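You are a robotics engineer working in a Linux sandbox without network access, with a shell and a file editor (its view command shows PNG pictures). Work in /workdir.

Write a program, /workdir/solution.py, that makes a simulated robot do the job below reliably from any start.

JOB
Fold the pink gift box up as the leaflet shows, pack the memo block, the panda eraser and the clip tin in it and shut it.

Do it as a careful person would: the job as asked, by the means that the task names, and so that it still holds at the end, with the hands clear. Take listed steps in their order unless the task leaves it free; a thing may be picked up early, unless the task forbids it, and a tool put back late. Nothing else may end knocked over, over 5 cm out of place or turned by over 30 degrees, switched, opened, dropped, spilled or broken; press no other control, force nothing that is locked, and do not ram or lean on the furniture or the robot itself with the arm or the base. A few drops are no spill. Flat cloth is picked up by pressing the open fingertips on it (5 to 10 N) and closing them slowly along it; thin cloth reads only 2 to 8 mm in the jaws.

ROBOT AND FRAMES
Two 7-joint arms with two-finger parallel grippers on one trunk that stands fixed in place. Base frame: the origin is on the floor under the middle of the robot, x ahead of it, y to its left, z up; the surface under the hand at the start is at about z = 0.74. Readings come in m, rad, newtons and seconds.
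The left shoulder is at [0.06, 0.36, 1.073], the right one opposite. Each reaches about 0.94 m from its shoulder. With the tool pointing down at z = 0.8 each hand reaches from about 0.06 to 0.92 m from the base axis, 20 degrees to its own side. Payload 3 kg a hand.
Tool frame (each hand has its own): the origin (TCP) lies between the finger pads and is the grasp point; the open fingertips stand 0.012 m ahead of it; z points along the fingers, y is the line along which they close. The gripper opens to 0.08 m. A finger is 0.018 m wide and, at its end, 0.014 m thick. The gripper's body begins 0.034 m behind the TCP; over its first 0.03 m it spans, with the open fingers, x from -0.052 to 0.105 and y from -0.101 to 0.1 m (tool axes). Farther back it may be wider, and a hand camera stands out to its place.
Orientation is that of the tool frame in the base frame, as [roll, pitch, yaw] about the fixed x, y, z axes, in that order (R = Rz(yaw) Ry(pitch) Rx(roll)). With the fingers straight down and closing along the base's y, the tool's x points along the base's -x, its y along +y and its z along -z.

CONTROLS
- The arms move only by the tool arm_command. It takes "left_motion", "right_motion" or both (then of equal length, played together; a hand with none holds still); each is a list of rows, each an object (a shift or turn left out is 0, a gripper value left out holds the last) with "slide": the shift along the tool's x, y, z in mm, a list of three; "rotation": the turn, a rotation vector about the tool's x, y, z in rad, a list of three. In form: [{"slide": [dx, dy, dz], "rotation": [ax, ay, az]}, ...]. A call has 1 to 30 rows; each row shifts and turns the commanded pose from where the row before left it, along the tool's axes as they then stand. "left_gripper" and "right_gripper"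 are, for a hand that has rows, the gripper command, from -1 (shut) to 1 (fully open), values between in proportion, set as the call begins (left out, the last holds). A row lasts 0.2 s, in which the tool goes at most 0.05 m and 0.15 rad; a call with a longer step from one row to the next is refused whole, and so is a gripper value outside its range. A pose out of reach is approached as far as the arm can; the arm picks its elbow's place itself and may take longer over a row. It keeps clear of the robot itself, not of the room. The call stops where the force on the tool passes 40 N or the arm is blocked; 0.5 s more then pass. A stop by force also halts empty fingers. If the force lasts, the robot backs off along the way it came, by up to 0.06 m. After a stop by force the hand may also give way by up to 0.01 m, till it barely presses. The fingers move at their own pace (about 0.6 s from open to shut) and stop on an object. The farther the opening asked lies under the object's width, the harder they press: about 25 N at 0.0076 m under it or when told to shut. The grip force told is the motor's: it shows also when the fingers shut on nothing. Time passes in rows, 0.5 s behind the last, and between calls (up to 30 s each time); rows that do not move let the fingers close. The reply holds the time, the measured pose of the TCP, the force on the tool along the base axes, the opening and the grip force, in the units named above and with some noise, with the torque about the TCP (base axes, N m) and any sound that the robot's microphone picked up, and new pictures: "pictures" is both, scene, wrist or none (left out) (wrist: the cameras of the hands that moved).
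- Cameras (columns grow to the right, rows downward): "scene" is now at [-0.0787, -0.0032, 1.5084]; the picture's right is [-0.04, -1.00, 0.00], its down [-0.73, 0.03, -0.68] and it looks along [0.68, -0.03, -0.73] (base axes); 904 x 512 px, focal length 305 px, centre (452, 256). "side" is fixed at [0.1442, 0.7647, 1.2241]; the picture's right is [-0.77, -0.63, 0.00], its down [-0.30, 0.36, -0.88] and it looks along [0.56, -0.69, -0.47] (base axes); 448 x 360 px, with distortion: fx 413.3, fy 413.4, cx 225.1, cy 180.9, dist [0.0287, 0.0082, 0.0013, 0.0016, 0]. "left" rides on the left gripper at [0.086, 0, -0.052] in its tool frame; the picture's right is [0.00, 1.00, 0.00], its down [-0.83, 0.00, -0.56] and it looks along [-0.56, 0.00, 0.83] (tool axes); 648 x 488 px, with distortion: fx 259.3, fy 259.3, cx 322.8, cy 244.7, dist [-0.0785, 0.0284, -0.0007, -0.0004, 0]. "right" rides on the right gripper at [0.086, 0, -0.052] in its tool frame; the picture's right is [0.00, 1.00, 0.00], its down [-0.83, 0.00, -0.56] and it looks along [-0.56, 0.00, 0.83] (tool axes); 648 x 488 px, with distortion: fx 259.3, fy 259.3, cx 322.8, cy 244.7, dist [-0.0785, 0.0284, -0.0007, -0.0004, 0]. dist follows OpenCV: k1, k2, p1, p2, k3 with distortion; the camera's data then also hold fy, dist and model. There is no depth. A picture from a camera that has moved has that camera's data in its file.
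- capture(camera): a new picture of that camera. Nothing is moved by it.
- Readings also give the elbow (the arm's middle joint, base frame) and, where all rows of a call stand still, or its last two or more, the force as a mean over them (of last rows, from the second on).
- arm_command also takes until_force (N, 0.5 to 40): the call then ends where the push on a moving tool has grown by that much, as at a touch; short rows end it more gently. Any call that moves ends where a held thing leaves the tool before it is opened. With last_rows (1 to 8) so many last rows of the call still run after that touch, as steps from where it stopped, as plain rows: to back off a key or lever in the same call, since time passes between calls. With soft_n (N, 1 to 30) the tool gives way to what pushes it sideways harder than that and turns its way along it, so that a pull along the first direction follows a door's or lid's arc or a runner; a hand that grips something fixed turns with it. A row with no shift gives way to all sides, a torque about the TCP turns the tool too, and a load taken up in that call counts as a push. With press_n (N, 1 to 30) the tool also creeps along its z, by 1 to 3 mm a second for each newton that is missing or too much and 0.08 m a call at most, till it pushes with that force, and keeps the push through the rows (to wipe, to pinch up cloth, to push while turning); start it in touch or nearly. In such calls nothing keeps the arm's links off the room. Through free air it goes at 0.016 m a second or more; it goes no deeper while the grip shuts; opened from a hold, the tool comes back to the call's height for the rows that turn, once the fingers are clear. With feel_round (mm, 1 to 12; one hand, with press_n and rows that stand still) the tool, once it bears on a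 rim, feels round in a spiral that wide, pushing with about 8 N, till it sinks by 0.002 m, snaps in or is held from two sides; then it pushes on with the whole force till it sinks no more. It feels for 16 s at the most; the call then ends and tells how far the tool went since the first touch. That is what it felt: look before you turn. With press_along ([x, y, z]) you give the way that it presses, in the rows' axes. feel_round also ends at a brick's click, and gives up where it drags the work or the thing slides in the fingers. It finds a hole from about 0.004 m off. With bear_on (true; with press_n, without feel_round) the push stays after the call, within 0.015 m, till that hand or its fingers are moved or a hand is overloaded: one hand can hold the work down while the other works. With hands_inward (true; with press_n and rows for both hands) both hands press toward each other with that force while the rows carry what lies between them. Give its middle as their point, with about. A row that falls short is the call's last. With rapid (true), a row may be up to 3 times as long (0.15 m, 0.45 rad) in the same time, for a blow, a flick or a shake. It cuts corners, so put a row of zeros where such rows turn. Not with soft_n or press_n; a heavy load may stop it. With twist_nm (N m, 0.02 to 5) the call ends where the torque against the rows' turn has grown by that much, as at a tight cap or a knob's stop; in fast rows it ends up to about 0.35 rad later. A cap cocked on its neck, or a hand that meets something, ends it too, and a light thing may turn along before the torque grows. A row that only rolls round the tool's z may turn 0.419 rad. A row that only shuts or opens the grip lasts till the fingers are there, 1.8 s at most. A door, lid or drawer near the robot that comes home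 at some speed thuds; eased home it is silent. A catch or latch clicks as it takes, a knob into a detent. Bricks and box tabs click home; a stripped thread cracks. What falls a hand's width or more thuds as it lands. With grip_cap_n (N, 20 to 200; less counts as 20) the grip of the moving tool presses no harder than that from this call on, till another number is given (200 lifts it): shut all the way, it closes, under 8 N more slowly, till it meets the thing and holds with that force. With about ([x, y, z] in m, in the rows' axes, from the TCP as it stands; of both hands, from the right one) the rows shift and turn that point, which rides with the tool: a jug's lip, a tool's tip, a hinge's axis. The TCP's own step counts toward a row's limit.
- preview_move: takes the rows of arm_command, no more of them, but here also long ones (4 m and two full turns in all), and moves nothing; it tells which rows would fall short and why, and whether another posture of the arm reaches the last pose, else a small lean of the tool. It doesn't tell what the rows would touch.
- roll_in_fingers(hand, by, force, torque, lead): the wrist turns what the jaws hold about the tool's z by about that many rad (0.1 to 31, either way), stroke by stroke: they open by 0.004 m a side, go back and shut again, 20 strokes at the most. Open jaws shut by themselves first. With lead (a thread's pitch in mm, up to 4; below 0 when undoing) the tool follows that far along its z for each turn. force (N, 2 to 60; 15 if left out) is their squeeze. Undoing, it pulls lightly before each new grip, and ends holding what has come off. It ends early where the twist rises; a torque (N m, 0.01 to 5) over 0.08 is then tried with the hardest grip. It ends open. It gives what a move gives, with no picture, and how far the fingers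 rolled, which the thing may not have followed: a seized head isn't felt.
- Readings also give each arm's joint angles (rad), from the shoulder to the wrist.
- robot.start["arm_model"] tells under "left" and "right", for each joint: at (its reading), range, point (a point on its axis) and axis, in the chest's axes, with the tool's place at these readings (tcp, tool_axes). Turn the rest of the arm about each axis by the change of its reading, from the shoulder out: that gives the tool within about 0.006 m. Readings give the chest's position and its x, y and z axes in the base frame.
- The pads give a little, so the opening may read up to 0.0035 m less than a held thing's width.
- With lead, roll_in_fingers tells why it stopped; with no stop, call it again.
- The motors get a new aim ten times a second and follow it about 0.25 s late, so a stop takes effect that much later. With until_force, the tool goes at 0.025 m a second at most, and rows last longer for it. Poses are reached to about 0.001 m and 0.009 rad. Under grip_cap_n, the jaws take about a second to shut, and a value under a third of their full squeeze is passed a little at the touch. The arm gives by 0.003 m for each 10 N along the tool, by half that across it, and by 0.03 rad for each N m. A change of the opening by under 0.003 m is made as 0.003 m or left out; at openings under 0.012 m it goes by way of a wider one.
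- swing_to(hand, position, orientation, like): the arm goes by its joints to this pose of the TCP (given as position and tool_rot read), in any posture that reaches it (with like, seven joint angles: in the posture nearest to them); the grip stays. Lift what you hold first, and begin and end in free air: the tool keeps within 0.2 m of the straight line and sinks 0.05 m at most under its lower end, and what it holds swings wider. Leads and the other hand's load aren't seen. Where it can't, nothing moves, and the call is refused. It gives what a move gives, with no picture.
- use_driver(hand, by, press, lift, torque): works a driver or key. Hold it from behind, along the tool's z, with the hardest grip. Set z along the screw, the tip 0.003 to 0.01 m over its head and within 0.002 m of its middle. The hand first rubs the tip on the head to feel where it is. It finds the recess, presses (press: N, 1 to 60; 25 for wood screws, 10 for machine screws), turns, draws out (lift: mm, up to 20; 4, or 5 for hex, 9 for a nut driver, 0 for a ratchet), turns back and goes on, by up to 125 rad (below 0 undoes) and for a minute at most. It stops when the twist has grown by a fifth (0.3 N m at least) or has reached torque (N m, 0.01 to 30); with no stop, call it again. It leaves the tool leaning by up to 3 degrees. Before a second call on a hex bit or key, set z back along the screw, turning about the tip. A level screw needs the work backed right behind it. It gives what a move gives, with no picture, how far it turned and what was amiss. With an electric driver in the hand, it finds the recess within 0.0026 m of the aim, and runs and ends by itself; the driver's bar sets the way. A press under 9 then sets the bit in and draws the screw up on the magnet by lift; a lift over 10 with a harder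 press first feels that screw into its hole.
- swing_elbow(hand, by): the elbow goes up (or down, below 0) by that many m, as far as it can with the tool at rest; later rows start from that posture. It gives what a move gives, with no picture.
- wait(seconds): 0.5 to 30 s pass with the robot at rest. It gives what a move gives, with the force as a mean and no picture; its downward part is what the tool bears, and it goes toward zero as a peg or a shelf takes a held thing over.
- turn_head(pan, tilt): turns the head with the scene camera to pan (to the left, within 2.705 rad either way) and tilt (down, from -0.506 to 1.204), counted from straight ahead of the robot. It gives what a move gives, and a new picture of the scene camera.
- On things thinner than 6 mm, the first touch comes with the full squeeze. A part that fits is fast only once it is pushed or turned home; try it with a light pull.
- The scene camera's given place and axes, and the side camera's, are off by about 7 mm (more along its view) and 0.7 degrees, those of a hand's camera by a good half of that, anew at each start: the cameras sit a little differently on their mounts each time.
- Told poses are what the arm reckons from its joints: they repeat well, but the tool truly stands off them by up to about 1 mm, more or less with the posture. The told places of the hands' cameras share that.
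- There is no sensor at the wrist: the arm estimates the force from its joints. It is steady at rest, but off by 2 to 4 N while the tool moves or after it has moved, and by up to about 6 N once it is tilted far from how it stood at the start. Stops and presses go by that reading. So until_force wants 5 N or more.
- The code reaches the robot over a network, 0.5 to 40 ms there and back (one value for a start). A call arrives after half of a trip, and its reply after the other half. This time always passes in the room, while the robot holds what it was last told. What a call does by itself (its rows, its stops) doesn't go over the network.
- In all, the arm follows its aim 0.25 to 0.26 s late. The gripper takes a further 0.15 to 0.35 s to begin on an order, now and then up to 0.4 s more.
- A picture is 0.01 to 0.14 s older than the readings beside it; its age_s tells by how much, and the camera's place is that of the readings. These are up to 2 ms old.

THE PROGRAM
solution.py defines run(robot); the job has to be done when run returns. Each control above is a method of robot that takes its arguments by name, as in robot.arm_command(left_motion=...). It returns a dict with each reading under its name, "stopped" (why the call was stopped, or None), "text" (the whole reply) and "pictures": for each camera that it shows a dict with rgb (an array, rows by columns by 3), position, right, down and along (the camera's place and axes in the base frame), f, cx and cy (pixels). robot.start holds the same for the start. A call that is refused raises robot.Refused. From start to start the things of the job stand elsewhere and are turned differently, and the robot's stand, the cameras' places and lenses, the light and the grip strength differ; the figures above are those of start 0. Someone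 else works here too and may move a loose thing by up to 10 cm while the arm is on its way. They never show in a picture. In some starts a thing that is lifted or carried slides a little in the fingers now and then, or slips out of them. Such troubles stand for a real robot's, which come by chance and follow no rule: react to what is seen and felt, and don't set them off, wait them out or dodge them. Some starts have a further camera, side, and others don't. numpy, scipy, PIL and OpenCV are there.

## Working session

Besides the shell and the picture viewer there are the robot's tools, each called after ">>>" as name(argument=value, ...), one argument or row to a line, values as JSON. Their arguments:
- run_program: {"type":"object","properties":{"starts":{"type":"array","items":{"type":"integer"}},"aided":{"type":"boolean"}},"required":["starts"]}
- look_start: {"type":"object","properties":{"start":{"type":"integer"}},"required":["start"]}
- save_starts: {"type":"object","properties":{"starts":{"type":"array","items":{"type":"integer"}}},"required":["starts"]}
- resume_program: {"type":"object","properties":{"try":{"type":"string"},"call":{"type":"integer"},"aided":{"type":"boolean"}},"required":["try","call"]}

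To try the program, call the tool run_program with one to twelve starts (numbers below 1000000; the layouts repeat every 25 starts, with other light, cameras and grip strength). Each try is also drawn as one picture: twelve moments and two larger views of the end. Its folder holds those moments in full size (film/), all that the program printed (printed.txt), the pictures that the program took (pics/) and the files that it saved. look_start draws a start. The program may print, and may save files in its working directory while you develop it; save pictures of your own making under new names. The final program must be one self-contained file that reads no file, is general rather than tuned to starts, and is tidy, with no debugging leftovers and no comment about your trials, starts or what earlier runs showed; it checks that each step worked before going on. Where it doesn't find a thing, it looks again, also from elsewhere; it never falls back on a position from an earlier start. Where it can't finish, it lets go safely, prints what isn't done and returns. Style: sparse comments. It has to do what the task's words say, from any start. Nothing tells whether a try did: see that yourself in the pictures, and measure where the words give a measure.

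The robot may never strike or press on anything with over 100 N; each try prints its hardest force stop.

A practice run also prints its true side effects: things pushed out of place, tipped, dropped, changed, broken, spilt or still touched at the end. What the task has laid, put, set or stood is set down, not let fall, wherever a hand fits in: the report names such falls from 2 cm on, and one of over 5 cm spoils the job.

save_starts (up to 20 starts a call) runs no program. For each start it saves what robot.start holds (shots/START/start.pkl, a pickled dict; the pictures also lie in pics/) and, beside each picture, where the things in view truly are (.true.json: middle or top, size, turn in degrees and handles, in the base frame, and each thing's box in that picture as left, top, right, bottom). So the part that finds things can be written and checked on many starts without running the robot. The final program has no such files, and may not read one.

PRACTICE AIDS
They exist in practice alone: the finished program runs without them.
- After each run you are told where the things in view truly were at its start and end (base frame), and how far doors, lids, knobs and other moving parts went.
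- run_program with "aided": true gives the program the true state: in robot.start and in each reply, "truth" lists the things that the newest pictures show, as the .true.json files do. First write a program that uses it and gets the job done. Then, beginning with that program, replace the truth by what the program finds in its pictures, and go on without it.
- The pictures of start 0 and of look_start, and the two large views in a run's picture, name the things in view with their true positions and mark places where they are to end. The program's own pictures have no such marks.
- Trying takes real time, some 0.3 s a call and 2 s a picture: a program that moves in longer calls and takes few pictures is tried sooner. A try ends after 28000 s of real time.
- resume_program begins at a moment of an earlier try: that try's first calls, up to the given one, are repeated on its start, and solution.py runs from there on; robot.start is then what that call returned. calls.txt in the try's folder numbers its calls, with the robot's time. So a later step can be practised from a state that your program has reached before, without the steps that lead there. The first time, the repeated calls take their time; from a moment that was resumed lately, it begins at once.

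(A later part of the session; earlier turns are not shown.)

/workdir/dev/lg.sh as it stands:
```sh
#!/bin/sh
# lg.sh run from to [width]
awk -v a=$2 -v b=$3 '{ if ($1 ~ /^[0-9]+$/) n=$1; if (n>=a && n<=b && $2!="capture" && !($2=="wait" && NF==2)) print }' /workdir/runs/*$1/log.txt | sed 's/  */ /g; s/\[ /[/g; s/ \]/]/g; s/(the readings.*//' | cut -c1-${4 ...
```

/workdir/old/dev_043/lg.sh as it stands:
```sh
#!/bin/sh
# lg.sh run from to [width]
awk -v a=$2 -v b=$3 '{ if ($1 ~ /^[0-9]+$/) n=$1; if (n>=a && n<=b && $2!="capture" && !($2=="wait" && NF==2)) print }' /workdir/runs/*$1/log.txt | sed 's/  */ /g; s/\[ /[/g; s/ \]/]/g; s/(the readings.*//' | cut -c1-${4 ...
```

```bash
cd /workdir; ls runs | tail -8; echo; sh dev/lg.sh 046_start20 25 60 150; echo ----; sh dev/lg.sh 046_start4 296 375 150
```

```text
043_start4
043_start7
044_start7
045_start0
046_start2
046_start20
046_start23
046_start4

25 r [-54.2 -254. 219.8] F [-1 0 0] w80 |o3 [0 1 1] 0 
26 l [-0. 70.1 198.8] F [1 1 2] w80 |o1 [0 1 1] 0 
FIT v9 left good 163 0.84 at [602.9 233.1] 2.6 doubt [0.1 0.2 0.1] err [-0.3 -1.3] -0.1 
DONE prepare edge 406.0 goal [591. 236.9] tray 6.8961206661843875
STAGE fold_sides () call 28 t=37
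29 l [-0.4 70.3 198.8] F [1 1 2] w80 |o1 [0 1 1] 0 
30 r [10.5 -65.5 72.5] F [-1 0 1] w80 |o2 [0 1 1] 0 
31 r [10.7 -65.3 22.2] F [-1 1 0] w80 |o2 [0 1 1] 0 
32 r [11. -65.3 17.2] e[1. 0.7 8.5] F [-2 1 1] w80 |o2 [0 1 2] 0 TOUCH
33 r [11.2 -65.1 16.7] F [-8 -5 23] w80 |o3 [0 2 1] 0 
34 l [-0.6 69.9 199.3] F [2 1 1] w80 |o25 [0 2 1] 0 
FIT v10 left good 141 0.73 at [603.1 233.6] 2.7 doubt [0.2 0.2 0.1] err [-0.2 -1.] -0.2 
HARD at call 37
37 l [161.3 55.9 22.1] e[0.3 0.9 4.4] F [1 2 2] w10 |o2 [0 1 1] 0 stopped in row 10 (left hand): the force on the tool passed its limit at 40 N 
RETREAT Stuck('stopped in row 10 (left hand): the force on the tool passed its limit at 40 N (the call 37
38 l [161.5 55.7 150.4] F [0 2 0] w0 |o2 [0 1 1] 0 
39 r [11.4 -65.4 41.3] e[0.4 0.2 24.6] F [-1 1 0] w80 |o2 [0 1 1] 0 
40 r [11.3 -64.7 149.6] F [-3 1 1] w80 |o2 [0 1 1] 0 
41 l [161.3 55.7 150.3] F [0 2 0] w0 |o3 [0 1 1] 0 
42 r [11.3 -64.7 150.1] F [-2 1 1] w80 |o2 [0 1 1] 0 
43 l [0.6 69.2 200.1] F [3 2 2] w80 |o2 [0 1 1] 0 
FIT v11 left good 175 0.90 at [603.3 233.9] 2.7 doubt [0.3 0.2 0.1] err [-0.2 -1.] -0.0 far=-1(0.0) near=-0(0.0)
46 l [0. 69.8 200.1] F [2 1 2] w80 |o2 [0 1 1] 0 
47 r [10.3 -65.9 72.4] F [-2 1 0] w80 |o3 [0 1 1] 0 
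48 r [10. -65.4 22.3] F [-3 -1 1] w80 |o3 [0 1 1] 0 
49 r [10.2 -65.3 17.3] e[0.2 0.7 8.6] F [-1 0 0] w80 |o3 [1 1 2] 0 TOUCH
50 r [11.1 -64.7 16.8] F [-8 -6 24] w80 |o3 [1 2 1] 0 
51 l [-0.5 69.6 200.5] F [2 1 1] w80 |o26 [1 2 1] 0 
FIT v12 left good 142 0.73 at [604.2 234.8] 2.7 doubt [0.1 0.2 0.1] err [-0.2 -0.9] -0.0 
54 l [160.5 54.8 18.] F [1 2 2] w0/28N |o26 [1 1 1] 0 
55 l [160.5 54.7 14.9] e[-0.5 -0.3 7.2] F [1 1 1] w0/28N |o26 [1 1 1] 0 TOUCH
56 l [160.5 54.8 15.] F [1 1 1] w0/27N |o25 [1 1 1] 0 
57 l [153.3 55.6 15.3] e[11.3 0.6 -0.1] F [4 3 2] w0/28N |o25 [0 1 1] 0 rs=1 TOUCH
58 l [151.8 55.7 15.7] e[3.5 0.7 1.5] F [11 5 0] w0/28N |o24 [0 2 1] 0 rs=3 
59 l [151.6 55.9 15.8] e[3.4 0.9 1.2] F [11 5 0] w0/28N |o25 [0 2 1] 0 
60 l [149. 55.8 28.9] e[2.9 0.8 -0.1] F [10 4 -3] w0/28N |o24 [0 2 2] 0 rs=18 
----
296 r [2. 165.8 17.3] e[2. 0.8 8.6] F [0 1 0] w30 |o2 [1 0 2] -0 TOUCH
297 r [2.7 166.8 16.7] F [-7 -6 26] w30 |o3 [2 1 1] -0 
298 l [0.2 279.2 199.5] F [1 4 0] w80 |o27 [2 1 2] -0 
FIT v31 left good 109 0.76 at [561.2 81.7] 0.0 doubt [0.7 0.2 0.2] err [-1.3 0.5] -0.2 
301 l [147. 253.3 19.2] e[1.5 -0.2 0.2] F [1 2 -1] w0/21N |o28 [2 -1 2] -0 
302 l [146.6 253.6 13.5] e[1.1 0.1 4.5] F [0 3 2] w0/21N |o27 [2 -1 2] -0 TOUCH
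303 l [145.1 253.2 13.8] F [-2 2 0] w0/20N |o27 [2 -1 2] -0 
304 l [141.3 252.9 14.1] e[14.8 -0.6 0.1] F [1 2 0] w0/21N |o28 [2 -1 2] -0 TOUCH
305 l [139.9 255.6 13.8] e[3.6 2.1 1.] F [13 4 -1] w0/21N |o28 [3 0 2] 1 
306 l [140.1 255.5 14.3] e[3.8 2. 1.1] F [12 4 -2] w0/21N |o28 [3 0 2] 1 rlw=2 
307 l [137.9 255.7 24.7] e[3.2 2.2 0.3] F [9 5 -3] w0/20N |o27 [3 0 2] 1 rlw=16 
308 l [133.2 255.7 35.3] e[3.2 2.2 0.9] F [9 5 0] w0/21N |o27 [3 0 2] 1 rlw=33 
309 l [125.1 255.4 44.5] e[2.4 1.9 1.9] F [9 5 3] w0/21N |o27 [3 0 2] 1 rlw=50 
311 l [145.6 253.9 33.8] F [-2 0 4] w0/21N |o27 [3 0 2] 1 rlw=24 
312 l [144.2 253.8 16.7] F [1 2 2] w0/20N |o27 [3 0 2] 1 
313 l [104.7 253.6 42.4] F [4 1 -3] w0/20N |o27 [3 0 2] 1 rlw=85 
314 l [73.8 253.6 30.6] e[1.7 0.2 2.] F [3 1 2] w0/20N |o27 [3 0 2] 1 rlw=150 
315 wait rlw=151
316 l [121.7 253.9 41.7] F [2 2 3] w0/21N |o27 [3 0 2] 1 rlw=88 
317 l [-146.3 253.3 18.9] F [-1 3 0] w0/21N |o27 [3 0 2] 1 
318 l [-146.4 252.7 13.9] e[-0.9 -0.8 4.9] F [-1 2 -1] w0/21N |o26 [3 0 2] 1 TOUCH
319 l [-145.3 254.2 14.2] F [0 4 -1] w0/21N |o26 [3 0 2] 1 
320 l [-142.1 254.3 14.5] e[-15.6 0.8 0.1] F [-2 1 0] w0/20N |o26 [3 0 2] 1 TOUCH
HARD at call 321
321 l [-141.7 253.5 15.2] e[-4.6 0. 1.2] F [-2 3 2] w0 |o2 [3 0 2] 1 stopped in row 6 (left hand): the force on the tool passed its limit at 40 N 
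RETREAT Stuck('stopped in row 6 (left hand): the force on the tool passed its limit at 40 N (the r call 321
322 l [-142. 253.2 148.5] F [1 1 1] w0 |o4 [3 0 1] -0 
323 r [3.2 166.7 41.] e[0.7 1.4 24.3] F [0 0 -1] w30 |o2 [3 0 2] 1 
324 r [2.4 166.7 150.2] F [1 0 -1] w30 |o2 [3 0 2] 1 
325 l [-141.7 253.3 148.3] e[-0. -0.2 -1.7] F [0 1 0] w0 |o2 [3 0 2] 1 
326 r [2.4 166.8 150.] F [1 0 -2] w30 |o2 [3 0 2] 1 
327 l [-1. 279.9 198.3] e[-1. -0.1 -1.7] F [1 3 2] w80 |o2 [3 0 2] 1 
FIT v32 left good 120 0.86 at [563.5 82.3] 0.5 doubt [0.4 0.3 0.1] err [-0.9 0.1] 0.0 far wing=86(87.8) near wing=1(0.0) flap=-1(0.1)
330 l [-0.7 279.9 198.3] e[-0.7 -0.1 -1.7] F [1 3 1] w80 |o2 [0 0 2] 0 
331 r [-1. 165.3 73.3] F [0 1 0] w30 |o3 [0 0 2] 0 
332 r [-0.4 165.4 22.6] F [1 0 0] w30 |o3 [0 0 2] 0 
333 r [0.3 165.6 17.2] e[0.3 0.6 8.5] F [1 0 0] w30 |o3 [1 0 2] -1 TOUCH
334 r [0.6 166.7 16.5] F [-6 -7 27] w30 |o3 [1 1 2] -1 
335 l [-1. 280.3 198.3] e[-1. 0.3 -1.7] F [1 2 0] w80 |o29 [1 1 2] -1 
FIT v33 left good 104 0.74 at [564.6 83.7] 0.5 doubt [0.7 0.2 0.2] err [-0.8 0.5] -0.0 
338 l [-147.1 253.1 17.7] e[-1.6 -0.4 -1.3] F [0 3 0] w0/23N |o28 [0 -1 2] -0 
HARD at call 339
339 l [-146.6 252.8 13.8] e[-1.1 -0.7 4.8] F [1 3 0] w10 |o2 [1 -1 2] -0 stopped in row 5 (left hand): the force on the tool passed its limit at 40 N 
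RETREAT Stuck('stopped in row 5 (left hand): the force on the tool passed its limit at 40 N (the r call 339
340 l [-146.4 252.4 149.7] F [2 2 -2] w0 |o3 [1 0 1] -0 
341 r [0.2 165.3 40.6] e[0.8 -0. 24.1] F [0 1 -1] w30 |o2 [1 0 1] -0 
342 r [0.1 165.3 150.4] F [1 2 -1] w30 |o2 [1 0 1] -0 
343 l [-146.4 252.4 149.4] F [1 2 0] w0 |o3 [1 0 1] -0 
344 r [0.1 165.5 150.4] F [0 2 -1] w30 |o2 [1 0 1] -0 
345 l [-0.8 279.3 199.9] F [0 2 2] w80 |o2 [1 0 1] -0 
FIT v34 left good 119 0.84 at [565.1 83.9] 0.6 doubt [0.4 0.3 0.1] err [-0.5 0.4] 0.1 far wing=86(87.8) near wing=1(0.3) flap=-2(0.1)
348 l [-0.9 279.2 200.] F [0 2 2] w80 |o2 [1 0 1] -1 
349 r [-0.3 164.9 73.1] F [1 0 0] w30 |o3 [1 0 1] -1 
350 r [0.4 165.2 23.4] F [1 1 1] w30 |o3 [1 0 1] -1 
351 r [0.7 166.4 17.1] e[0.7 1.4 8.4] F [1 1 0] w30 |o3 [1 0 1] 0 TOUCH
352 r [1.5 167.3 16.7] F [-5 -4 25] w30 |o3 [2 1 2] 0 rbe=88 
353 l [-0.7 279.7 200.] F [0 3 1] w80 |o26 [2 1 2] 0 
FIT v35 left good 102 0.72 at [565.7 85.3] 0.5 doubt [0.8 0.2 0.2] err [-1. 0.6] -0.1 
356 l [144.6 252.5 15.9] F [0 3 1] w0/24N |o26 [1 0 2] 0 
357 l [102.3 253.1 43.] F [1 1 0] w0/24N |o25 [1 0 2] 0 rlw=91 
358 l [71.6 252.2 27.7] e[0.8 -1.3 1.8] F [5 2 2] w0/24N |o26 [1 0 2] 0 rlw=158 
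360 l [122. 252.2 41.7] F [-1 2 0] w0/23N |o25 [1 0 2] 0 rlw=94 
361 l [-145.7 252.3 20.] F [0 3 1] w0/23N |o27 [1 0 2] 0 
362 l [-145.8 252.6 13.6] e[-0.3 -0.8 4.6] F [0 3 -1] w0/23N |o27 [1 0 2] 0 TOUCH
363 l [-144.6 253.9 13.8] F [-1 3 -1] w0/24N |o26 [1 0 2] 0 
364 l [-140.2 253.3 14.5] e[-13.7 -0.2 0.4] F [-1 1 2] w0/23N |o26 [1 0 2] 0 TOUCH
365 l [-139.5 254. 13.4] e[-4.3 0.5 -0.3] F [-13 5 7] w0/23N |o25 [1 0 2] 0 
366 l [-138.6 254.1 13.7] e[-3.4 0.6 -0.4] F [-9 5 3] w0/24N |o25 [1 0 2] -1 
367 l [-136.6 254.7 21.7] e[-3. 1.2 -2.8] F [-9 6 -3] w0/23N |o25 [1 0 2] -1 llw=12 
368 l [-132.2 254.5 32.] e[-3.2 1.1 -2.5] F [-7 6 -2] w0/24N |o24 [2 0 2] -1 llw=27 
369 l [-124.7 254.7 41.4] e[-3.1 1.2 -1.3] F [-8 5 3] w0/23N |o25 [2 0 2] -1 llw=44 
371 l [-145.9 254. 33.] F [0 1 1] w0/24N |o26 [2 0 2] -1 llw=20 
372 l [-143.9 253. 15.5] F [1 2 0] w0/23N |o25 [2 0 2] -1 
373 l [-103.3 252.8 42.6] F [-5 -1 2] w0/23N |o26 [2 0 2] -1 llw=81 
374 l [-70.2 253.1 26.9] F [-2 1 5] w0/24N |o26 [2 0 2] -1 llw=157 
375 wait llw=157
```

```bash
cd /workdir; sh dev/lg.sh 046_start4 68 150 130
```

```text
FIT v14 left good 157 0.84 at [585.6 192.] -11.7 doubt [0.1 0.2 0.1] err [-0.2 -1.2] -0.3 
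DONE prepare edge 406.0 goal [591. 180.] tray -50.107971278019306
STAGE fold_sides () call 68 t=104
69 l [0.1 70.2 200.3] F [-1 2 -1] w80 |o2 [0 1 1] -0 
70 r [9. -66.4 72.2] F [1 1 1] w80 |o1 [0 1 1] -0 
71 r [9.1 -65.9 21.5] F [0 1 0] w80 |o1 [0 1 1] -0 
72 r [10.2 -65.3 17.3] e[0.2 0.7 8.6] F [0 0 0] w80 |o1 [0 1 1] 1 TOUCH
73 r [10.3 -65.1 16.8] F [-4 -5 23] w80 |o1 [1 2 1] -0 
74 l [-0.3 70. 200.7] F [0 1 0] w80 |o24 [1 2 1] -0 
FIT v15 left good 143 0.74 at [586.4 192.8] -11.7 doubt [0.1 0.2 0.1] err [-0.3 -1.3] -0.3 
77 l [159.3 56.7 17.6] e[-1.7 1.7 -0.1] F [1 3 1] w0/24N |o25 [0 1 1] -0 
78 l [160.2 55.9 15.3] e[-0.8 0.9 7.6] F [0 3 0] w0/24N |o26 [0 1 1] -0 TOUCH
79 l [161.1 56. 15.7] F [0 2 0] w0/23N |o26 [0 1 1] -0 
80 l [141.6 55.9 16.3] F [0 4 2] w0/24N |o26 [0 1 1] -0 
81 l [137.1 55.6 15.] F [0 1 4] w0/23N |o25 [0 1 1] 1 
82 l [135.3 55.5 15.2] F [0 3 3] w0/24N |o26 [0 1 1] 1 
83 l [132.5 55.6 29.5] F [-1 3 0] w0/23N |o25 [0 1 1] 1 
84 l [126.4 55.2 41.8] F [-1 3 1] w0/23N |o25 [0 1 1] 1 
85 l [117.3 55.6 52.5] F [-1 5 1] w0/24N |o25 [0 1 1] 1 
87 l [161.7 55.8 37.5] F [-1 4 3] w0/24N |o25 [0 1 1] 1 
88 l [-160.8 56.1 18.8] F [-2 3 0] w0/23N |o26 [0 1 1] 1 
89 l [-160.6 55.8 12.3] e[0.4 0.8 4.6] F [-3 3 9] w0/23N |o24 [1 2 1] 1 TOUCH
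90 l [-161.6 55.4 12.5] F [-1 3 1] w0/23N |o25 [1 2 1] 1 
91 l [-158. 55.5 12.6] e[-16. 0.5 -0.2] F [-1 3 2] w0/23N |o25 [1 2 1] 1 TOUCH
92 l [-153.3 55. 12.4] F [-4 2 1] w0/23N |o25 [1 3 1] 1 
93 l [-153. 55.2 12.4] e[-2. 0.2 -0.4] F [-7 2 1] w0/23N |o25 [1 3 1] -0 
94 l [-151. 55.3 24.7] e[-2.1 0.3 -1.7] F [-4 5 -3] w0/24N |o24 [1 2 3] -0 1 fw=1 ls=11 rfe=1 bw=-1 
95 l [-146.6 55.6 37.3] e[-3.6 0.6 -1.9] F [-9 4 -1] w0/24N |o24 [3 2 6] -0 3 fw=4 ls=20 rfe=3 lfe=2 
96 l [-133.5 55.1 50.3] F [-1 3 1] w0/24N |o24 [4 2 1] -0 fw=1 ls=7 rfe=1 lfe=1 bw=-0 
98 l [-162. 54.6 38.] F [1 3 2] w0/23N |o24 [3 2 1] -0 
99 l [0.5 68.7 200.1] F [0 2 1] w79 |o23 [3 2 1] -0 
100 r [8.5 -66.7 27.6] e[-1.2 -0.8 10.8] F [0 1 -2] w80 |o3 [3 2 2] -0 
101 r [10.7 -159.8 72.3] F [1 0 0] w80 |o2 [3 2 2] -0 
102 r [10.3 -160.4 23.1] F [1 0 0] w80 |o3 [3 2 2] -0 
103 r [10.1 -160.5 15.1] e[0.1 -0.5 6.4] F [1 0 0] w80 |o2 [4 2 2] -0 fw=0 TOUCH
104 r [11. -159.2 14.8] F [-3 -6 24] w80 |o2 [4 3 2] -0 
105 l [0.2 68.8 200.] F [0 1 2] w79 |o25 [4 3 2] -0 
FIT v16 left good 166 0.84 at [590.8 194.6] -12.3 doubt [0.3 0.2 0.1] err [-0.6 -0.9] -0.0 far=-1(0.0) near=6(6.8)
108 l [0.2 68.9 199.8] F [3 1 0] w79 |o26 [1 1 2] 0 
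FIT v17 left good 168 0.84 at [591. 194.4] -12.3 doubt [0.3 0.2 0.1] err [-0.4 -1.1] 0.0 far=-0(0.0) near=7(6.8)
111 l [0. 69.1 199.8] F [3 1 0] w79 |o25 [1 1 2] 0 
112 r [7.3 -163. 27.2] e[-1.1 -1.3 12.4] F [1 1 -1] w80 |o3 [0 1 2] 0 
113 r [10.9 -65.5 73.5] F [0 0 1] w80 |o4 [0 1 2] 0 
114 r [10.2 -65.2 22.7] F [1 1 0] w80 |o4 [0 1 2] 0 
115 r [11.3 -64.9 17.3] e[1.3 1.1 8.6] F [1 1 0] w80 |o3 [1 1 2] 0 TOUCH
116 r [11.7 -64.5 16.9] F [-4 -6 24] w80 |o3 [1 2 1] 0 
117 l [0. 68.7 199.9] F [-2 2 1] w79 |o25 [1 2 1] 0 
FIT v18 left good 139 0.71 at [591.6 194.9] -12.2 doubt [0.4 0.2 0.1] err [-0.3 -1.2] -0.3 
120 l [161.2 54.8 17.9] F [-1 3 1] w0/24N |o27 [0 1 1] 0 
121 l [161.1 54.1 14.6] e[0.1 -0.9 6.9] F [-2 1 3] w0/23N |o25 [0 1 1] 0 TOUCH
122 l [161.5 55.2 15.1] F [-3 1 1] w0/23N |o25 [0 1 1] 0 
123 l [153.6 56.3 14.9] e[11.6 1.3 -0.2] F [2 5 0] w0/24N |o25 [0 1 1] 0 TOUCH
124 l [152.2 55.7 15.3] e[3.6 0.7 1.4] F [8 6 0] w0/23N |o25 [0 2 1] 0 rs=2 
125 l [152.1 55.8 15.3] e[3.6 0.8 1.] F [8 6 0] w0/23N |o25 [0 2 1] 0 
126 l [149.2 55.8 29.4] e[2.7 0.8 0.7] F [7 6 -1] w0/24N |o25 [0 2 2] 1 rs=18 bw=-1 
127 l [141.4 54.6 41.2] F [0 1 2] w0/23N |o24 [0 2 1] 1 rs=10 bw=-0 
128 l [131.4 55. 52.] F [2 2 1] w0/23N |o24 [0 2 1] 1 
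130 l [162.9 55. 38.5] F [-1 2 0] w0/24N |o24 [0 2 1] 0 
131 l [-160.1 54. 18.8] F [-1 3 -1] w0/23N |o24 [0 2 1] 0 
132 l [-160.4 54. 12.5] e[0.6 -1. 4.8] F [-1 4 -1] w0/24N |o24 [0 2 1] 0 TOUCH
133 l [-160.9 54.5 12.6] F [-1 1 -1] w0/24N |o25 [0 2 1] 0 
134 l [-157.8 54.6 12.6] e[-15.8 -0.4 -0.4] F [0 2 0] w0/24N |o24 [0 2 1] 0 TOUCH
135 l [-153.4 55.6 12.3] F [-3 4 0] w0/23N |o23 [0 2 1] 0 ls=6 
136 l [-152.1 56.3 12.5] F [-6 5 0] w0/23N |o23 [1 2 1] 0 
137 l [-150.3 55.8 25.5] e[-1.6 0.8 -1.1] F [-3 4 0] w0/24N |o23 [1 2 2] 0 1 fw=1 ls=20 bw=-1 
138 l [-145.2 56. 37.7] e[-2.5 1. -1.7] F [-5 4 -4] w0/24N |o23 [2 3 4] 0 2 fw=2 ls=30 
139 l [-135.6 56.2 48.2] e[-2.3 1.2 -1.8] F [-2 3 0] w0/23N |o24 [2 3 3] 0 1 ls=48 
141 l [-161.3 55.6 39.3] F [-1 2 1] w0/24N |o24 [2 3 1] 0 fw=1 ls=22 bw=0 
142 l [0.4 69.4 199.8] F [0 2 0] w80 |o24 [2 3 1] 0 
143 r [10.4 -66.1 26.7] e[-0.7 -1. 9.8] F [0 2 -1] w80 |o2 [2 3 2] 0 
144 r [10.2 -159.3 73.3] F [1 0 0] w80 |o3 [2 3 2] 0 
145 r [10.5 -159.2 23.3] F [1 0 -1] w80 |o3 [2 3 2] 0 
146 r [10.8 -159.3 15.1] e[0.8 0.7 6.4] F [1 1 0] w80 |o3 [2 3 2] 0 fw=-0 TOUCH
147 r [11.2 -158.8 14.8] F [-4 -6 24] w80 |o3 [2 3 2] 0 
148 l [0.1 69.5 200.] F [0 1 2] w80 |o25 [2 3 2] 0 
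FIT v19 left good 151 0.80 at [593.4 196.7] -12.6 doubt [0.3 0.3 0.1] err [-0.9 -1.] -0.3 far=12(10.5) near=17(22.0)
```

```bash
cd /workdir; sh dev/lg.sh 046_start20 183 240 170; echo; grep -n "STAGE roll" runs/046_start*/log.txt
```

```text
184 r [-0.5 -117.6 105.4] F [-1 -1 0] w0/29N |o22 [1 1 3] 0 1 iw=4 wt=4 bw=1 fw=73 
185 r [-0.4 -120.6 200.7] F [-2 0 0] w80 |o22 [1 1 2] 0 bw=-0 iw=1 wt=1 fw=45 
FIT v22 right good 157 0.94 at [563.5 231.7] -0.2 doubt [0.4 0.3 0.1] err [-0.8 0.2] 0.1 front=47(45.3) top=-2(0.8)
DONE raise_front edge 406.0 goal [560. 228.9] tray 6.8961206661843875
STAGE roll_front () call 187 t=364
188 r [0.5 -216.1 68.6] F [-2 1 0] w45 |o22 [1 0 2] 0 
189 r [-1.1 -117. 93.6] F [-1 -1 0] w45 |o22 [1 0 3] 0 1 iw=3 wt=4 fw=88 bw=1 
190 r [-0.2 -78.5 68.7] e[-0.2 -0.9 2.2] F [-4 -2 3] w45 |o21 [1 0 1] 0 wt=43 iw=13 fw=91 bw=-0 
191 r [-0.4 -73.5 47.8] e[-0.4 0.4 3.1] F [-1 2 5] w45/2N |o22 [1 0 1] 0 wt=80 iw=12 lfe=94 rfe=94 ls=88 
192 r [-0.2 -71.5 45.6] e[-0.2 0.3 2.8] F [-2 1 3] w40 |o21 [1 0 1] 0 wt=96 iw=11 fw=89 lfe=92 rfe=92 ls=90 
193 r [-0. -68.9 43.6] e[-0. -0.3 4.] F [-2 -2 6] w34 |o21 [1 0 1] 0 wt=98 iw=26 rs=90 
194 r [0.8 -68. 34.9] e[0.8 -1.2 5.2] F [1 2 1] w31/4N |o21 [1 0 2] 0 iw=44 fw=90 rfe=91 lfe=91 stopped in row 5 (right hand): the held thing left the tool; the commanded
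195 r [1.3 -67.8 33.3] e[1.3 -1. 3.6] F [-2 0 5] w31/5N |o24 [1 0 1] 0 iw=46 
196 r [1.2 -67.8 31.5] e[1.2 -1. 13.8] F [-3 -2 0] w31/3N |o24 [1 0 1] 0 iw=48 stopped in row 2 (right hand): the held thing left the tool; the commanded pose is now the 
197 r [1.7 -67.4 28.2] e[1.7 -0.6 10.5] F [1 -1 -1] w31/3N |o23 [1 0 3] 0 1 iw=52 bw=1 TOUCH
198 r [-1.7 -203.5 68.9] e[-1.7 0.4 0.7] F [-2 2 0] w45 |o23 [1 0 1] 0 bw=-0 wt=56 iw=25 fw=51 
199 r [-1. -215.5 68.5] F [-2 2 -1] w45 |o23 [1 0 1] 0 
200 r [-1.5 -214.9 69.] e[-1.5 0.8 0.6] F [-2 1 -1] w34 |o23 [1 0 1] 0 
RETREAT Stuck('the inner wall jams') call 200
201 l [8. 187.4 30.4] e[-0.1 -0.1 15.4] F [1 2 0] w80 |o3 [1 0 2] 0 
202 l [7. 187.1 148.9] F [1 1 2] w80 |o3 [1 0 2] 0 lfe=89 rfe=89 
203 r [-1.5 -215. 149.9] e[-1.5 0.7 -0.1] F [-3 1 -2] w34 |o2 [1 0 2] 0 
204 l [7.1 187.2 149.] F [1 1 2] w80 |o3 [1 0 2] 0 
205 r [-1.4 -215. 149.9] F [-3 1 -2] w34 |o2 [1 0 2] 0 
206 r [-1.3 -119.5 199.7] F [-2 0 0] w80 |o3 [1 0 2] 0 
FIT v23 right good 90 0.96 at [564. 222.7] -0.3 doubt [0.3 2.5 0.2] err [-0.3 -8.9] 0.1 front=61(51.4) top=56(56.4) inner=24(24.9)
209 r [-1.3 -119.7 199.6] F [-2 1 0] w80 |o3 [0 9 2] 0 
210 l [9.8 189.9 73.] F [1 1 1] w80 |o2 [0 9 2] 0 
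211 l [10. 189.4 22.1] F [1 2 2] w80 |o2 [0 9 2] 0 
212 l [10. 189.7 15.1] e[0. -0.3 6.4] F [2 2 2] w80 |o2 [1 9 2] 0 TOUCH
213 l [10.2 189.7 14.8] F [-5 1 21] w80 |o2 [1 9 2] 0 
214 r [-1.8 -120. 199.8] e[-1.8 0. -0.2] F [-1 1 1] w80 |o22 [1 9 2] 0 
FIT v24 right good 90 1.00 at [564. 221.2] -0.3 doubt [0.3 2.5 0.2] err [-0.6 -10.4] -0.1 
217 r [-1.2 -128. 75.9] F [-3 2 0] w45 |o25 [1 11 2] 0 
218 r [-2. -90.3 70.] e[-2. 0.5 0.2] F [-2 1 0] w44 |o23 [1 11 1] 0 iw=26 wt=62 fw=60 
219 r [-2.1 -75.4 47.2] e[-2.1 0.6 2.5] F [-4 -1 5] w45 |o22 [1 11 1] 0 wt=80 iw=34 fw=67 lfe=94 rfe=94 
220 r [-1.7 -72.1 51.6] e[-1.7 1.7 8.8] F [-8 -1 17] w40/2N |o22 [1 11 1] 0 iw=43 wt=73 fw=69 lfe=96 rfe=96 
221 r [-1.1 -67.5 54.1] e[-1.1 2.1 14.5] ea3 F [-1 -1 2] w38/8N |o22 [2 11 1] 0 iw=60 wt=60 fw=74 lfe=100 rfe=100 ls=92 TOUCH
222 r [0.2 -128. 75.1] F [-2 2 -1] w45 |o23 [2 11 2] 0 wt=56 iw=31 fw=51 lfe=92 rfe=92 
223 r [0.4 -128.6 74.6] F [-3 1 0] w34 |o23 [2 11 2] 0 
RETREAT Stuck('the inner wall jams') call 223
224 l [9.3 191.2 30.6] e[-0.7 -0. 15.8] F [1 2 2] w80 |o4 [2 11 2] 0 
225 l [9.2 191.2 150.4] F [1 3 0] w80 |o3 [2 11 2] 0 ls=87 rs=87 
226 r [0.2 -127.6 149.2] F [-2 1 -1] w34 |o3 [2 11 2] 0 
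227 l [9.3 191.1 150.3] F [1 2 1] w80 |o3 [2 11 2] 0 
228 r [0.1 -127.5 149.1] F [-2 1 -1] w34 |o3 [2 11 2] 0 
229 r [0.2 -118.6 199.4] F [-2 0 0] w80 |o3 [2 11 2] 0 
FIT v25 right good 88 0.99 at [564.9 222.6] -0.2 doubt [0.3 2.7 0.2] err [-0.6 -9.] 0.0 front=60(50.7) top=63(56.5) inner=22(30.8)
232 r [-0.5 -118.8 199.3] F [-2 0 0] w80 |o3 [1 9 2] 0 
233 l [10.7 189.9 72.8] F [2 2 2] w80 |o2 [1 9 2] 0 
234 l [11.1 190.6 23.3] F [1 1 2] w80 |o2 [1 9 2] 0 
235 l [10.9 190.7 15.4] e[0.9 0.7 6.7] F [1 2 2] w80 |o2 [1 9 2] 0 TOUCH
236 l [11. 190.7 15.] F [-6 2 21] w80 |o2 [1 9 2] 0 
237 r [-0.3 -118.8 200.] F [-2 0 1] w80 |o22 [1 9 2] 0 
FIT v26 right good 88 0.99 at [565.1 219.5] -0.3 doubt [0.3 2.7 0.2] err [-0.5 -12.1] -0.0 
240 r [0.2 -125.8 72.2] F [-2 1 0] w45 |o21 [1 13 2] 0 

runs/046_start2/log.txt:213:STAGE roll_front () call 187 t=370
runs/046_start20/log.txt:215:STAGE roll_front () call 187 t=364
runs/046_start23/log.txt:213:STAGE roll_front () call 187 t=373
runs/046_start4/log.txt:288:STAGE roll_front () call 256 t=476
```

```bash
cd /workdir; for r in 046_start2 046_start23; do sh dev/lg.sh $r 188 212 140; echo; done; sh dev/lg.sh 046_start4 257 280 140
```

```text
188 r [0.9 -214.4 69.3] F [-2 -1 2] w45 |o22 [1 0 2] 0 
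189 r [0.7 -115.9 94.] F [-1 -3 2] w45 |o21 [1 0 4] 0 2 iw=3 wt=4 fw=88 bw=2 
190 r [1.5 -78.6 68.6] e[1.5 -0.8 1.9] F [-5 -5 5] w45 |o23 [2 0 1] 0 wt=44 iw=12 fw=91 rfe=93 lfe=93 bw=-0 
191 r [1.3 -72.4 47.9] e[1.3 1.6 3.2] F [-2 -1 6] w46 |o24 [2 0 1] 0 wt=80 rfe=95 lfe=95 rs=88 
192 r [0.8 -70.7 45.2] e[0.8 1.1 2.4] F [-3 0 5] w40 |o21 [2 0 1] 0 wt=96 iw=11 lfe=94 rfe=94 ls=90 rs=90 
193 r [1.4 -67.9 43.8] e[1.4 0.7 4.2] F [-1 -3 8] w36 |o21 [2 0 1] 0 wt=98 iw=22 
194 r [1.8 -69.5 42.] e[1.8 -2.7 12.3] ea4 F [-2 1 4] w32 |o22 [2 0 1] 0 wt=97 iw=36 rfe=92 lfe=92 stopped in row 3 (right hand): the held t
195 r [1.1 -70.5 29.1] e[1.1 -3.7 -0.6] F [-2 -5 6] w24/6N |o21 [2 0 1] 0 iw=58 wt=98 lfe=92 rfe=92 
196 r [0.3 -67. 17.6] F [-1 -2 5] w32/2N |o22 [2 0 1] 0 iw=55 wt=97 rfe=91 
197 r [0.4 -71.6 17.9] F [0 4 4] w24/24N |o22 [2 0 1] 0 iw=72 fw=89 wt=90 lfe=90 rfe=90 ls=89 rs=89 
198 r [0.3 -71.7 18.] F [-1 4 3] w24/24N |o22 [2 0 2] 0 
199 r [-0.3 -74. 18.5] e[-0.3 1.1 -1.9] F [0 4 1] w20/21N |o22 [2 0 2] 0 1 iw=81 l=2 wt=84 bw=-3 
200 wait iw=82
201 r [-0.1 -77.6 19.] e[-0.1 -0. -1.9] F [-1 3 2] w16/19N |o22 [2 -1 2] 0 1 iw=96 wt=74 
203 r [-0.3 -79.2 19.3] e[-0.3 0.8 -1.6] F [0 4 0] w15/17N |o22 [2 -1 3] 0 1 fw=90 iw=105 l=4 wt=70 bw=-5 
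205 r [0.3 -79.6 19.7] F [-6 -2 9] w9/25N |o21 [2 -1 2] 0 iw=108 l=0 wt=73 bw=-0 ls=88 
207 r [1.2 -78.2 18.6] e[1.2 -2.2 -1.1] F [-3 -3 4] w31 |o21 [2 -1 1] 0 iw=97 wt=82 heard: click, click
209 r [1.6 -77.5 18.7] e[1.6 -1.5 -1.] F [-2 -2 4] w34 |o21 [2 -1 1] 0 
210 r [0.9 -76.7 108.8] F [-1 -1 1] w34 |o21 [2 -1 1] 0 
211 r [0.3 -121.3 197.9] e[0.3 -1.3 -2.1] F [1 -1 2] w80 |o21 [2 -1 1] 0 

188 r [0.2 -216.3 70.8] e[0.2 -0.8 2.2] F [0 0 0] w45 |o23 [0 0 2] 1 
189 r [0.3 -118.5 94.3] e[0.3 -1.7 1.2] F [2 -1 0] w45 |o22 [0 0 4] 1 1 iw=3 wt=4 fw=87 bw=1 
190 r [-0.2 -80. 68.8] e[-0.2 -2.3 2.3] F [0 -4 3] w45 |o22 [1 0 1] 1 wt=43 iw=13 fw=91 lfe=93 rfe=94 bw=-0 
191 r [0.2 -74.2 47.4] e[0.2 -0.2 2.7] F [2 1 5] w46 |o22 [1 -1 1] 1 wt=82 fw=89 lfe=95 ls=88 
192 r [0.3 -72.6 45.8] e[0.3 -0.8 3.] F [0 2 5] w40 |o20 [1 -1 1] 1 wt=97 iw=12 lfe=92 rfe=92 ls=90 
193 r [0.7 -69.4 44.] e[0.7 -0.8 4.4] F [0 -2 8] w34 |o21 [1 -1 1] 1 wt=98 iw=25 rs=90 
194 r [1.2 -69.6 41.6] e[1.2 -2.8 11.9] ea2 F [0 3 4] w31 |o22 [1 0 2] 1 iw=38 wt=96 fw=88 lfe=90 rfe=90 stopped in row 4 (right hand): the 
195 r [1.6 -68.6 32.4] e[1.6 -1.8 2.7] F [-2 -3 9] w32/3N |o23 [1 0 1] 1 iw=47 wt=98 
196 r [1. -68.3 23.] e[1. -1.5 5.3] F [0 2 2] w32/2N |o24 [1 0 2] 1 iw=54 fw=89 stopped in row 4 (right h
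197 r [1.4 -68.2 19.7] e[1.4 -1.4 2.] F [0 -3 6] w32/6N |o23 [1 0 1] 1 
198 r [1.6 -72.1 19.8] e[1.6 0.9 2.1] F [3 0 3] w24/20N |o23 [1 0 2] 1 iw=70 wt=91 ls=89 rs=89 
199 r [1.6 -72.1 19.7] e[1.6 0.9 2.] F [3 0 3] w24/20N |o23 [1 0 2] 1 iw=72 wt=90 
200 r [1.1 -76.4 20.1] F [3 -1 2] w16/20N |o22 [1 0 2] -0 iw=96 wt=74 
201 wait iw=97
202 r [1.1 -78.2 20.3] F [3 1 3] w13/17N |o23 [1 0 3] -0 1 iw=105 l=3 wt=70 bw=-4 
204 r [1.1 -79.4 20.8] F [4 1 1] w13/16N |o23 [1 0 3] -0 1 fw=90 iw=110 
206 r [0.9 -78.5 20.] F [2 -2 3] w9/22N |o23 [0 0 2] -0 iw=100 l=0 wt=81 bw=-0 heard: click, click
208 r [-0.1 -75.7 19.4] F [1 -1 1] w31 |o23 [0 0 2] -0 iw=99 
210 r [-0.3 -76.1 19.8] F [1 -1 1] w34 |o23 [0 0 2] -0 
211 r [-0. -76.1 109.6] F [0 1 2] w34 |o23 [0 0 2] -0 
212 r [-0.4 -120. 200.3] F [1 0 1] w80 |o23 [0 0 2] -0 

257 r [-0.1 -214.5 69.3] F [0 2 1] w45 |o22 [0 0 2] 0 
258 r [-0.6 -115.5 94.1] F [1 0 -1] w45 |o22 [0 0 3] 0 1 iw=3 wt=4 fw=88 bw=1 
259 r [-0.2 -78.8 68.8] e[-0.2 -1.1 2.2] F [-1 -3 3] w45 |o21 [0 0 1] 0 wt=43 iw=13 fw=91 bw=-0 
260 r [-0.4 -72.9 47.5] e[-0.4 1.1 2.8] F [1 2 4] w45 |o22 [0 0 1] 0 wt=82 iw=12 fw=89 lfe=93 rfe=93 ls=88 
261 r [-0.4 -71.7 46.4] e[-0.4 0.1 3.6] F [0 0 3] w38 |o21 [0 0 1] 0 wt=96 iw=11 lfe=92 rfe=92 ls=90 rs=90 
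262 r [-0. -67.9 44.2] e[-0. 0.7 4.6] F [0 -1 5] w35/2N |o21 [0 0 1] 0 wt=98 iw=22 
263 r [1.2 -68.2 35.7] e[1.2 -1.4 6.] F [-1 -8 10] w30/6N |o21 [0 0 1] 0 iw=44 fw=91 
264 r [1.3 -68.3 22.6] e[1.3 -1.5 4.9] F [1 -5 8] w29/5N |o23 [0 0 1] 0 iw=55 
265 r [0.9 -72.7 22.3] e[0.9 0.3 4.6] F [2 -1 5] w21/24N |o24 [0 0 1] 0 iw=81 fw=90 wt=83 rfe=90 lfe=90 rs=89 ls=89 
266 r [0.9 -73.1 22.3] e[0.9 -0.1 4.6] F [1 -3 7] w19/26N |o23 [0 0 1] 0 iw=86 fw=90 wt=79 
267 r [1. -77.1 22.5] e[1. -2.1 2.1] F [2 -3 3] w12/28N |o24 [0 0 1] 0 fw=90 iw=104 wt=70 
269 r [0.9 -78.4 22.7] e[0.9 -0.9 1.8] F [3 -1 2] w11/24N |o24 [0 1 3] 0 1 iw=109 l=5 wt=71 bw=-6 
271 r [0.5 -78.8 22.5] e[0.5 1.2 1.6] F [4 4 2] w12/28N |o23 [0 1 4] 0 2 iw=110 l=7 wt=70 bw=-9 
273 r [0.2 -78.4 21.9] e[0.2 -0.2 3.2] F [0 -2 4] w9/30N |o23 [0 0 1] 0 iw=100 l=0 wt=81 bw=-0 heard: click, click
275 r [-0.4 -75.9 20.5] F [0 1 -1] w31 |o23 [0 0 1] 0 iw=99 
277 r [-0.5 -76.2 21.] F [1 1 -1] w34 |o23 [0 0 1] 0 
278 r [-1.5 -76.4 110.4] F [2 0 -1] w34 |o23 [0 0 2] 0 
279 r [-1.2 -119.9 201.5] F [1 0 -1] w79 |o22 [0 0 2] 0 
```

```bash
cd /workdir; cat runs/04[2-6]_*/log.txt | grep -E "^(FIT|STAGE)" | python3 -c "
import sys,re
st=''
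for l in sys.stdin:
    if l.startswith('STAGE'): st=l.split()[1]; continue
    m=re.search(r'doubt \[\s*([\d.]+)\s+([\d.]+)',l)
    e=re.search(r'err \[\s*(-?[\d.]+)\s+(-?[\d.]+)',l)
    if m and (max(map(float,m.groups()))>1.0 or (e and max(abs(float(x)) for x in e.groups())>2.5)): print(st,re.sub(' +',' ',l.strip())[:170])
" | head -50
```

```text
prepare FIT v2 left BAD 75 0.38 at [599.3 104.7] -12.4 doubt [0.2 0.3 0.1] err [ 9.4 -4.3] 0.2
prepare FIT v3 left good 119 0.48 at [593.6 113.6] -12.8 doubt [0.2 0.4 0.1] err [2.1 3.1] -0.2
prepare FIT v5 left good 78 0.43 at [593.3 122.8] -11.9 doubt [0.2 0.4 0.1] err [ 8.5 -2.1] 0.3
prepare FIT v6 left BAD 70 0.36 at [565.5 172.7] -6.3 doubt [0.2 0.4 0.1] err [ 9.1 -3.9] 0.4
prepare FIT v7 left good 116 0.48 at [564.7 179.4] -6.5 doubt [0.2 0.4 0.1] err [7.5 2.7] 0.1
roll_front FIT v27 right good 128 0.90 at [567.5 179.9] -7.1 doubt [1.2 2.8 0.1] err [-0.8 -3.3] -0.4 front=43(38.9)
prepare FIT v2 left good 171 0.88 at [713.8 284.5] 9.3 doubt [0.1 0.2 0.1] err [-5.4 -3.5] -0.2
prepare FIT v4 left good 166 0.85 at [588.4 245.4] 1.4 doubt [0.1 0.2 0.1] err [-5.7 -3.4] -0.1
prepare FIT v5 left good 163 0.83 at [569.5 245.6] 0.1 doubt [0.2 0.2 0.1] err [-5.9 -3.4] -0.1
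raise_front FIT v22 right good 129 0.96 at [591.7 253.5] -0.3 doubt [0.4 1.1 0.1] err [ 0.8 -1.1] 0.3 front=45(44.6) top=59(60.2)
raise_front FIT v21 right good 130 0.96 at [580.4 184.4] 1.0 doubt [0.4 1.1 0.1] err [-0.9 0.3] 0.0 front=47(45.6) top=58(59.7)
prepare FIT v2 left good 78 0.40 at [635.8 190.4] 13.6 doubt [0.2 0.3 0.1] err [2. 3.7] -0.3
prepare FIT v4 left BAD 77 0.39 at [607.8 191.9] 9.2 doubt [0.2 0.4 0.1] err [10.1 1.9] 0.8
prepare FIT v5 left good 122 0.49 at [602.7 183.5] 8.5 doubt [0.2 0.4 0.1] err [ 3.7 -5.8] 0.1
prepare FIT v6 left good 78 0.40 at [589.4 259.4] 1.9 doubt [0.2 0.3 0.1] err [9.2 4.5] 0.2
prepare FIT v7 left BAD 74 0.38 at [584.4 184.2] 0.0 doubt [0.2 0.3 0.1] err [9.1 1.9] 0.8
prepare FIT v8 left good 123 0.48 at [578.8 177.8] -0.6 doubt [0.2 0.4 0.1] err [ 3.6 -4.5] 0.2
prepare FIT v4 left good 89 0.46 at [573.7 176.1] -7.3 doubt [0.2 0.4 0.1] err [3.4 0.8] 0.5
prepare FIT v5 left good 90 0.46 at [564.1 179.6] -5.7 doubt [0.2 0.5 0.1] err [3.9 0.6] 0.4
roll_front FIT v27 right good 109 0.82 at [574.2 178.7] -6.9 doubt [0.3 0.9 0.1] err [-0.7 -8.2] -0.2 front=51(40.5)
prepare FIT v2 left good 93 0.47 at [518.7 91. ] -1.5 doubt [0.2 0.3 0.1] err [ 4.6 -3.9] 0.2
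prepare FIT v4 left good 95 0.49 at [531.1 177.2] -1.2 doubt [0.2 0.3 0.1] err [ 2. -3.4] -0.4
prepare FIT v2 left good 78 0.40 at [635.7 190.6] 13.6 doubt [0.2 0.3 0.1] err [2. 3.9] -0.3
prepare FIT v4 left BAD 76 0.39 at [528.6 189.4] 3.8 doubt [0.2 0.2 0.1] err [1.6 3.9] -0.2
prepare FIT v5 left good 123 0.49 at [530.4 180.7] 3.9 doubt [0.2 0.4 0.1] err [ 2.7 -5. ] -0.1
prepare FIT v6 left BAD 73 0.38 at [520.4 195.5] 1.7 doubt [0.2 0.4 0.1] err [9.3 3.3] 0.4
prepare FIT v7 left good 119 0.48 at [513.9 187.7] 1.4 doubt [0.2 0.4 0.1] err [ 2.7 -4.3] 0.1
fold_ears FIT v18 left good 78 0.44 at [549.9 134.4] 4.3 doubt [0.5 1.8 0.2] err [ 0.3 19.8] -0.1 far back ear=60(91.6) near back ear=57(53.2)
fold_lid FIT v28 left good 59 0.44 at [511.5 70.5] -5.7 doubt [1.5 0.6 0.3] err [-1.8 2.3] 0.5 far wing=81(87.8) near wing=67(58.3) flap=65(0.2)
fold_lid FIT v29 left BAD 15 0.08 at [666.9 156.4] 32.5 doubt [1.4 1.4 0.4] err [119. 163.] 51.2 far wing=96(87.8) near wing=78(55.8) flap=87(0.2)
fold_lid FIT v30 left BAD 28 0.13 at [641. 158.5] 27.9 doubt [1.1 1.5 0.2] err [ 93.7 156.4] 46.7 far wing=100(87.8) near wing=98(55.8) flap=78(0.2)
fold_lid FIT v31 left BAD 24 0.10 at [663.1 186.7] 38.5 doubt [1.6 0.9 0.6] err [105.7 190. ] 57.2 far wing=87(87.8) near wing=98(55.8) flap=96(0.2)
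prepare FIT v2 left good 121 0.62 at [715.6 170.2] 24.8 doubt [0.2 0.2 0.1] err [-0.6 -5. ] -0.5
prepare FIT v4 left good 154 0.79 at [638.8 207.2] 10.3 doubt [0.2 0.2 0.1] err [-0.3 -5. ] -0.4
prepare FIT v5 left good 147 0.76 at [622.3 263.4] 2.2 doubt [0.1 0.3 0.1] err [ 0. -5.2] -0.5
prepare FIT v6 left good 161 0.82 at [620.1 201.6] 0.1 doubt [0.2 0.2 0.1] err [-0.2 -5.3] -0.4
fold_ears FIT v16 left good 91 0.51 at [634.9 188.6] 3.7 doubt [0.5 2.3 0.1] err [-0.3 10.9] 0.0 far back ear=54(92.6) near back ear=54(52.0)
prepare FIT v2 left BAD 77 0.39 at [546.2 136.7] -30.5 doubt [0.2 0.3 0.1] err [-2.1 -2.8] 0.6
prepare FIT v3 left good 128 0.52 at [544.1 133.6] -31.1 doubt [0.2 0.3 0.1] err [-2.3 -6.5] -0.0
prepare FIT v5 left good 79 0.42 at [496.3 167.3] -23.8 doubt [0.2 0.3 0.1] err [-5.8 -3.9] -0.3
prepare FIT v6 left good 79 0.42 at [494.3 230.2] -16.3 doubt [0.2 0.4 0.1] err [-6.2 -3. ] -0.2
prepare FIT v7 left BAD 77 0.39 at [494.1 193.9] -12.3 doubt [0.2 0.3 0.1] err [-6.5 -3. ] -0.4
prepare FIT v8 left good 129 0.52 at [494.2 190.3] -11.6 doubt [0.2 0.4 0.1] err [-5.7 -6.6] 0.3
prepare FIT v9 left good 79 0.40 at [496.6 237.9] -8.0 doubt [0.2 0.3 0.1] err [-6.6 -3. ] -0.4
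prepare FIT v10 left BAD 75 0.38 at [497.2 226.5] -8.0 doubt [0.3 0.3 0.1] err [-7.3 -3.3] -0.5
prepare FIT v11 left good 130 0.52 at [501.8 223.1] -7.5 doubt [0.2 0.4 0.1] err [-2.2 -6.2] 0.1
prepare FIT v2 left good 100 0.51 at [518.6 90.6] -1.5 doubt [0.2 0.3 0.1] err [ 4.5 -4.2] 0.3
prepare FIT v4 left good 89 0.46 at [466.6 175.3] -2.4 doubt [0.2 0.3 0.1] err [ 1.7 -3.9] -0.5
fold_lid FIT v36 left good 75 0.55 at [458.3 72.5] -1.9 doubt [1.2 0.6 0.2] err [1.4 9.2] -0.2 far wing=91(87.9) near wing=36(0.7) flap=29(9.4)
fold_lid FIT v37 left good 82 0.59 at [462.7 71.2] -1.3 doubt [1.2 0.7 0.3] err [5.2 5.9] 0.7 far wing=92(87.9) near wing=24(0.6) flap=20(9.5)
```

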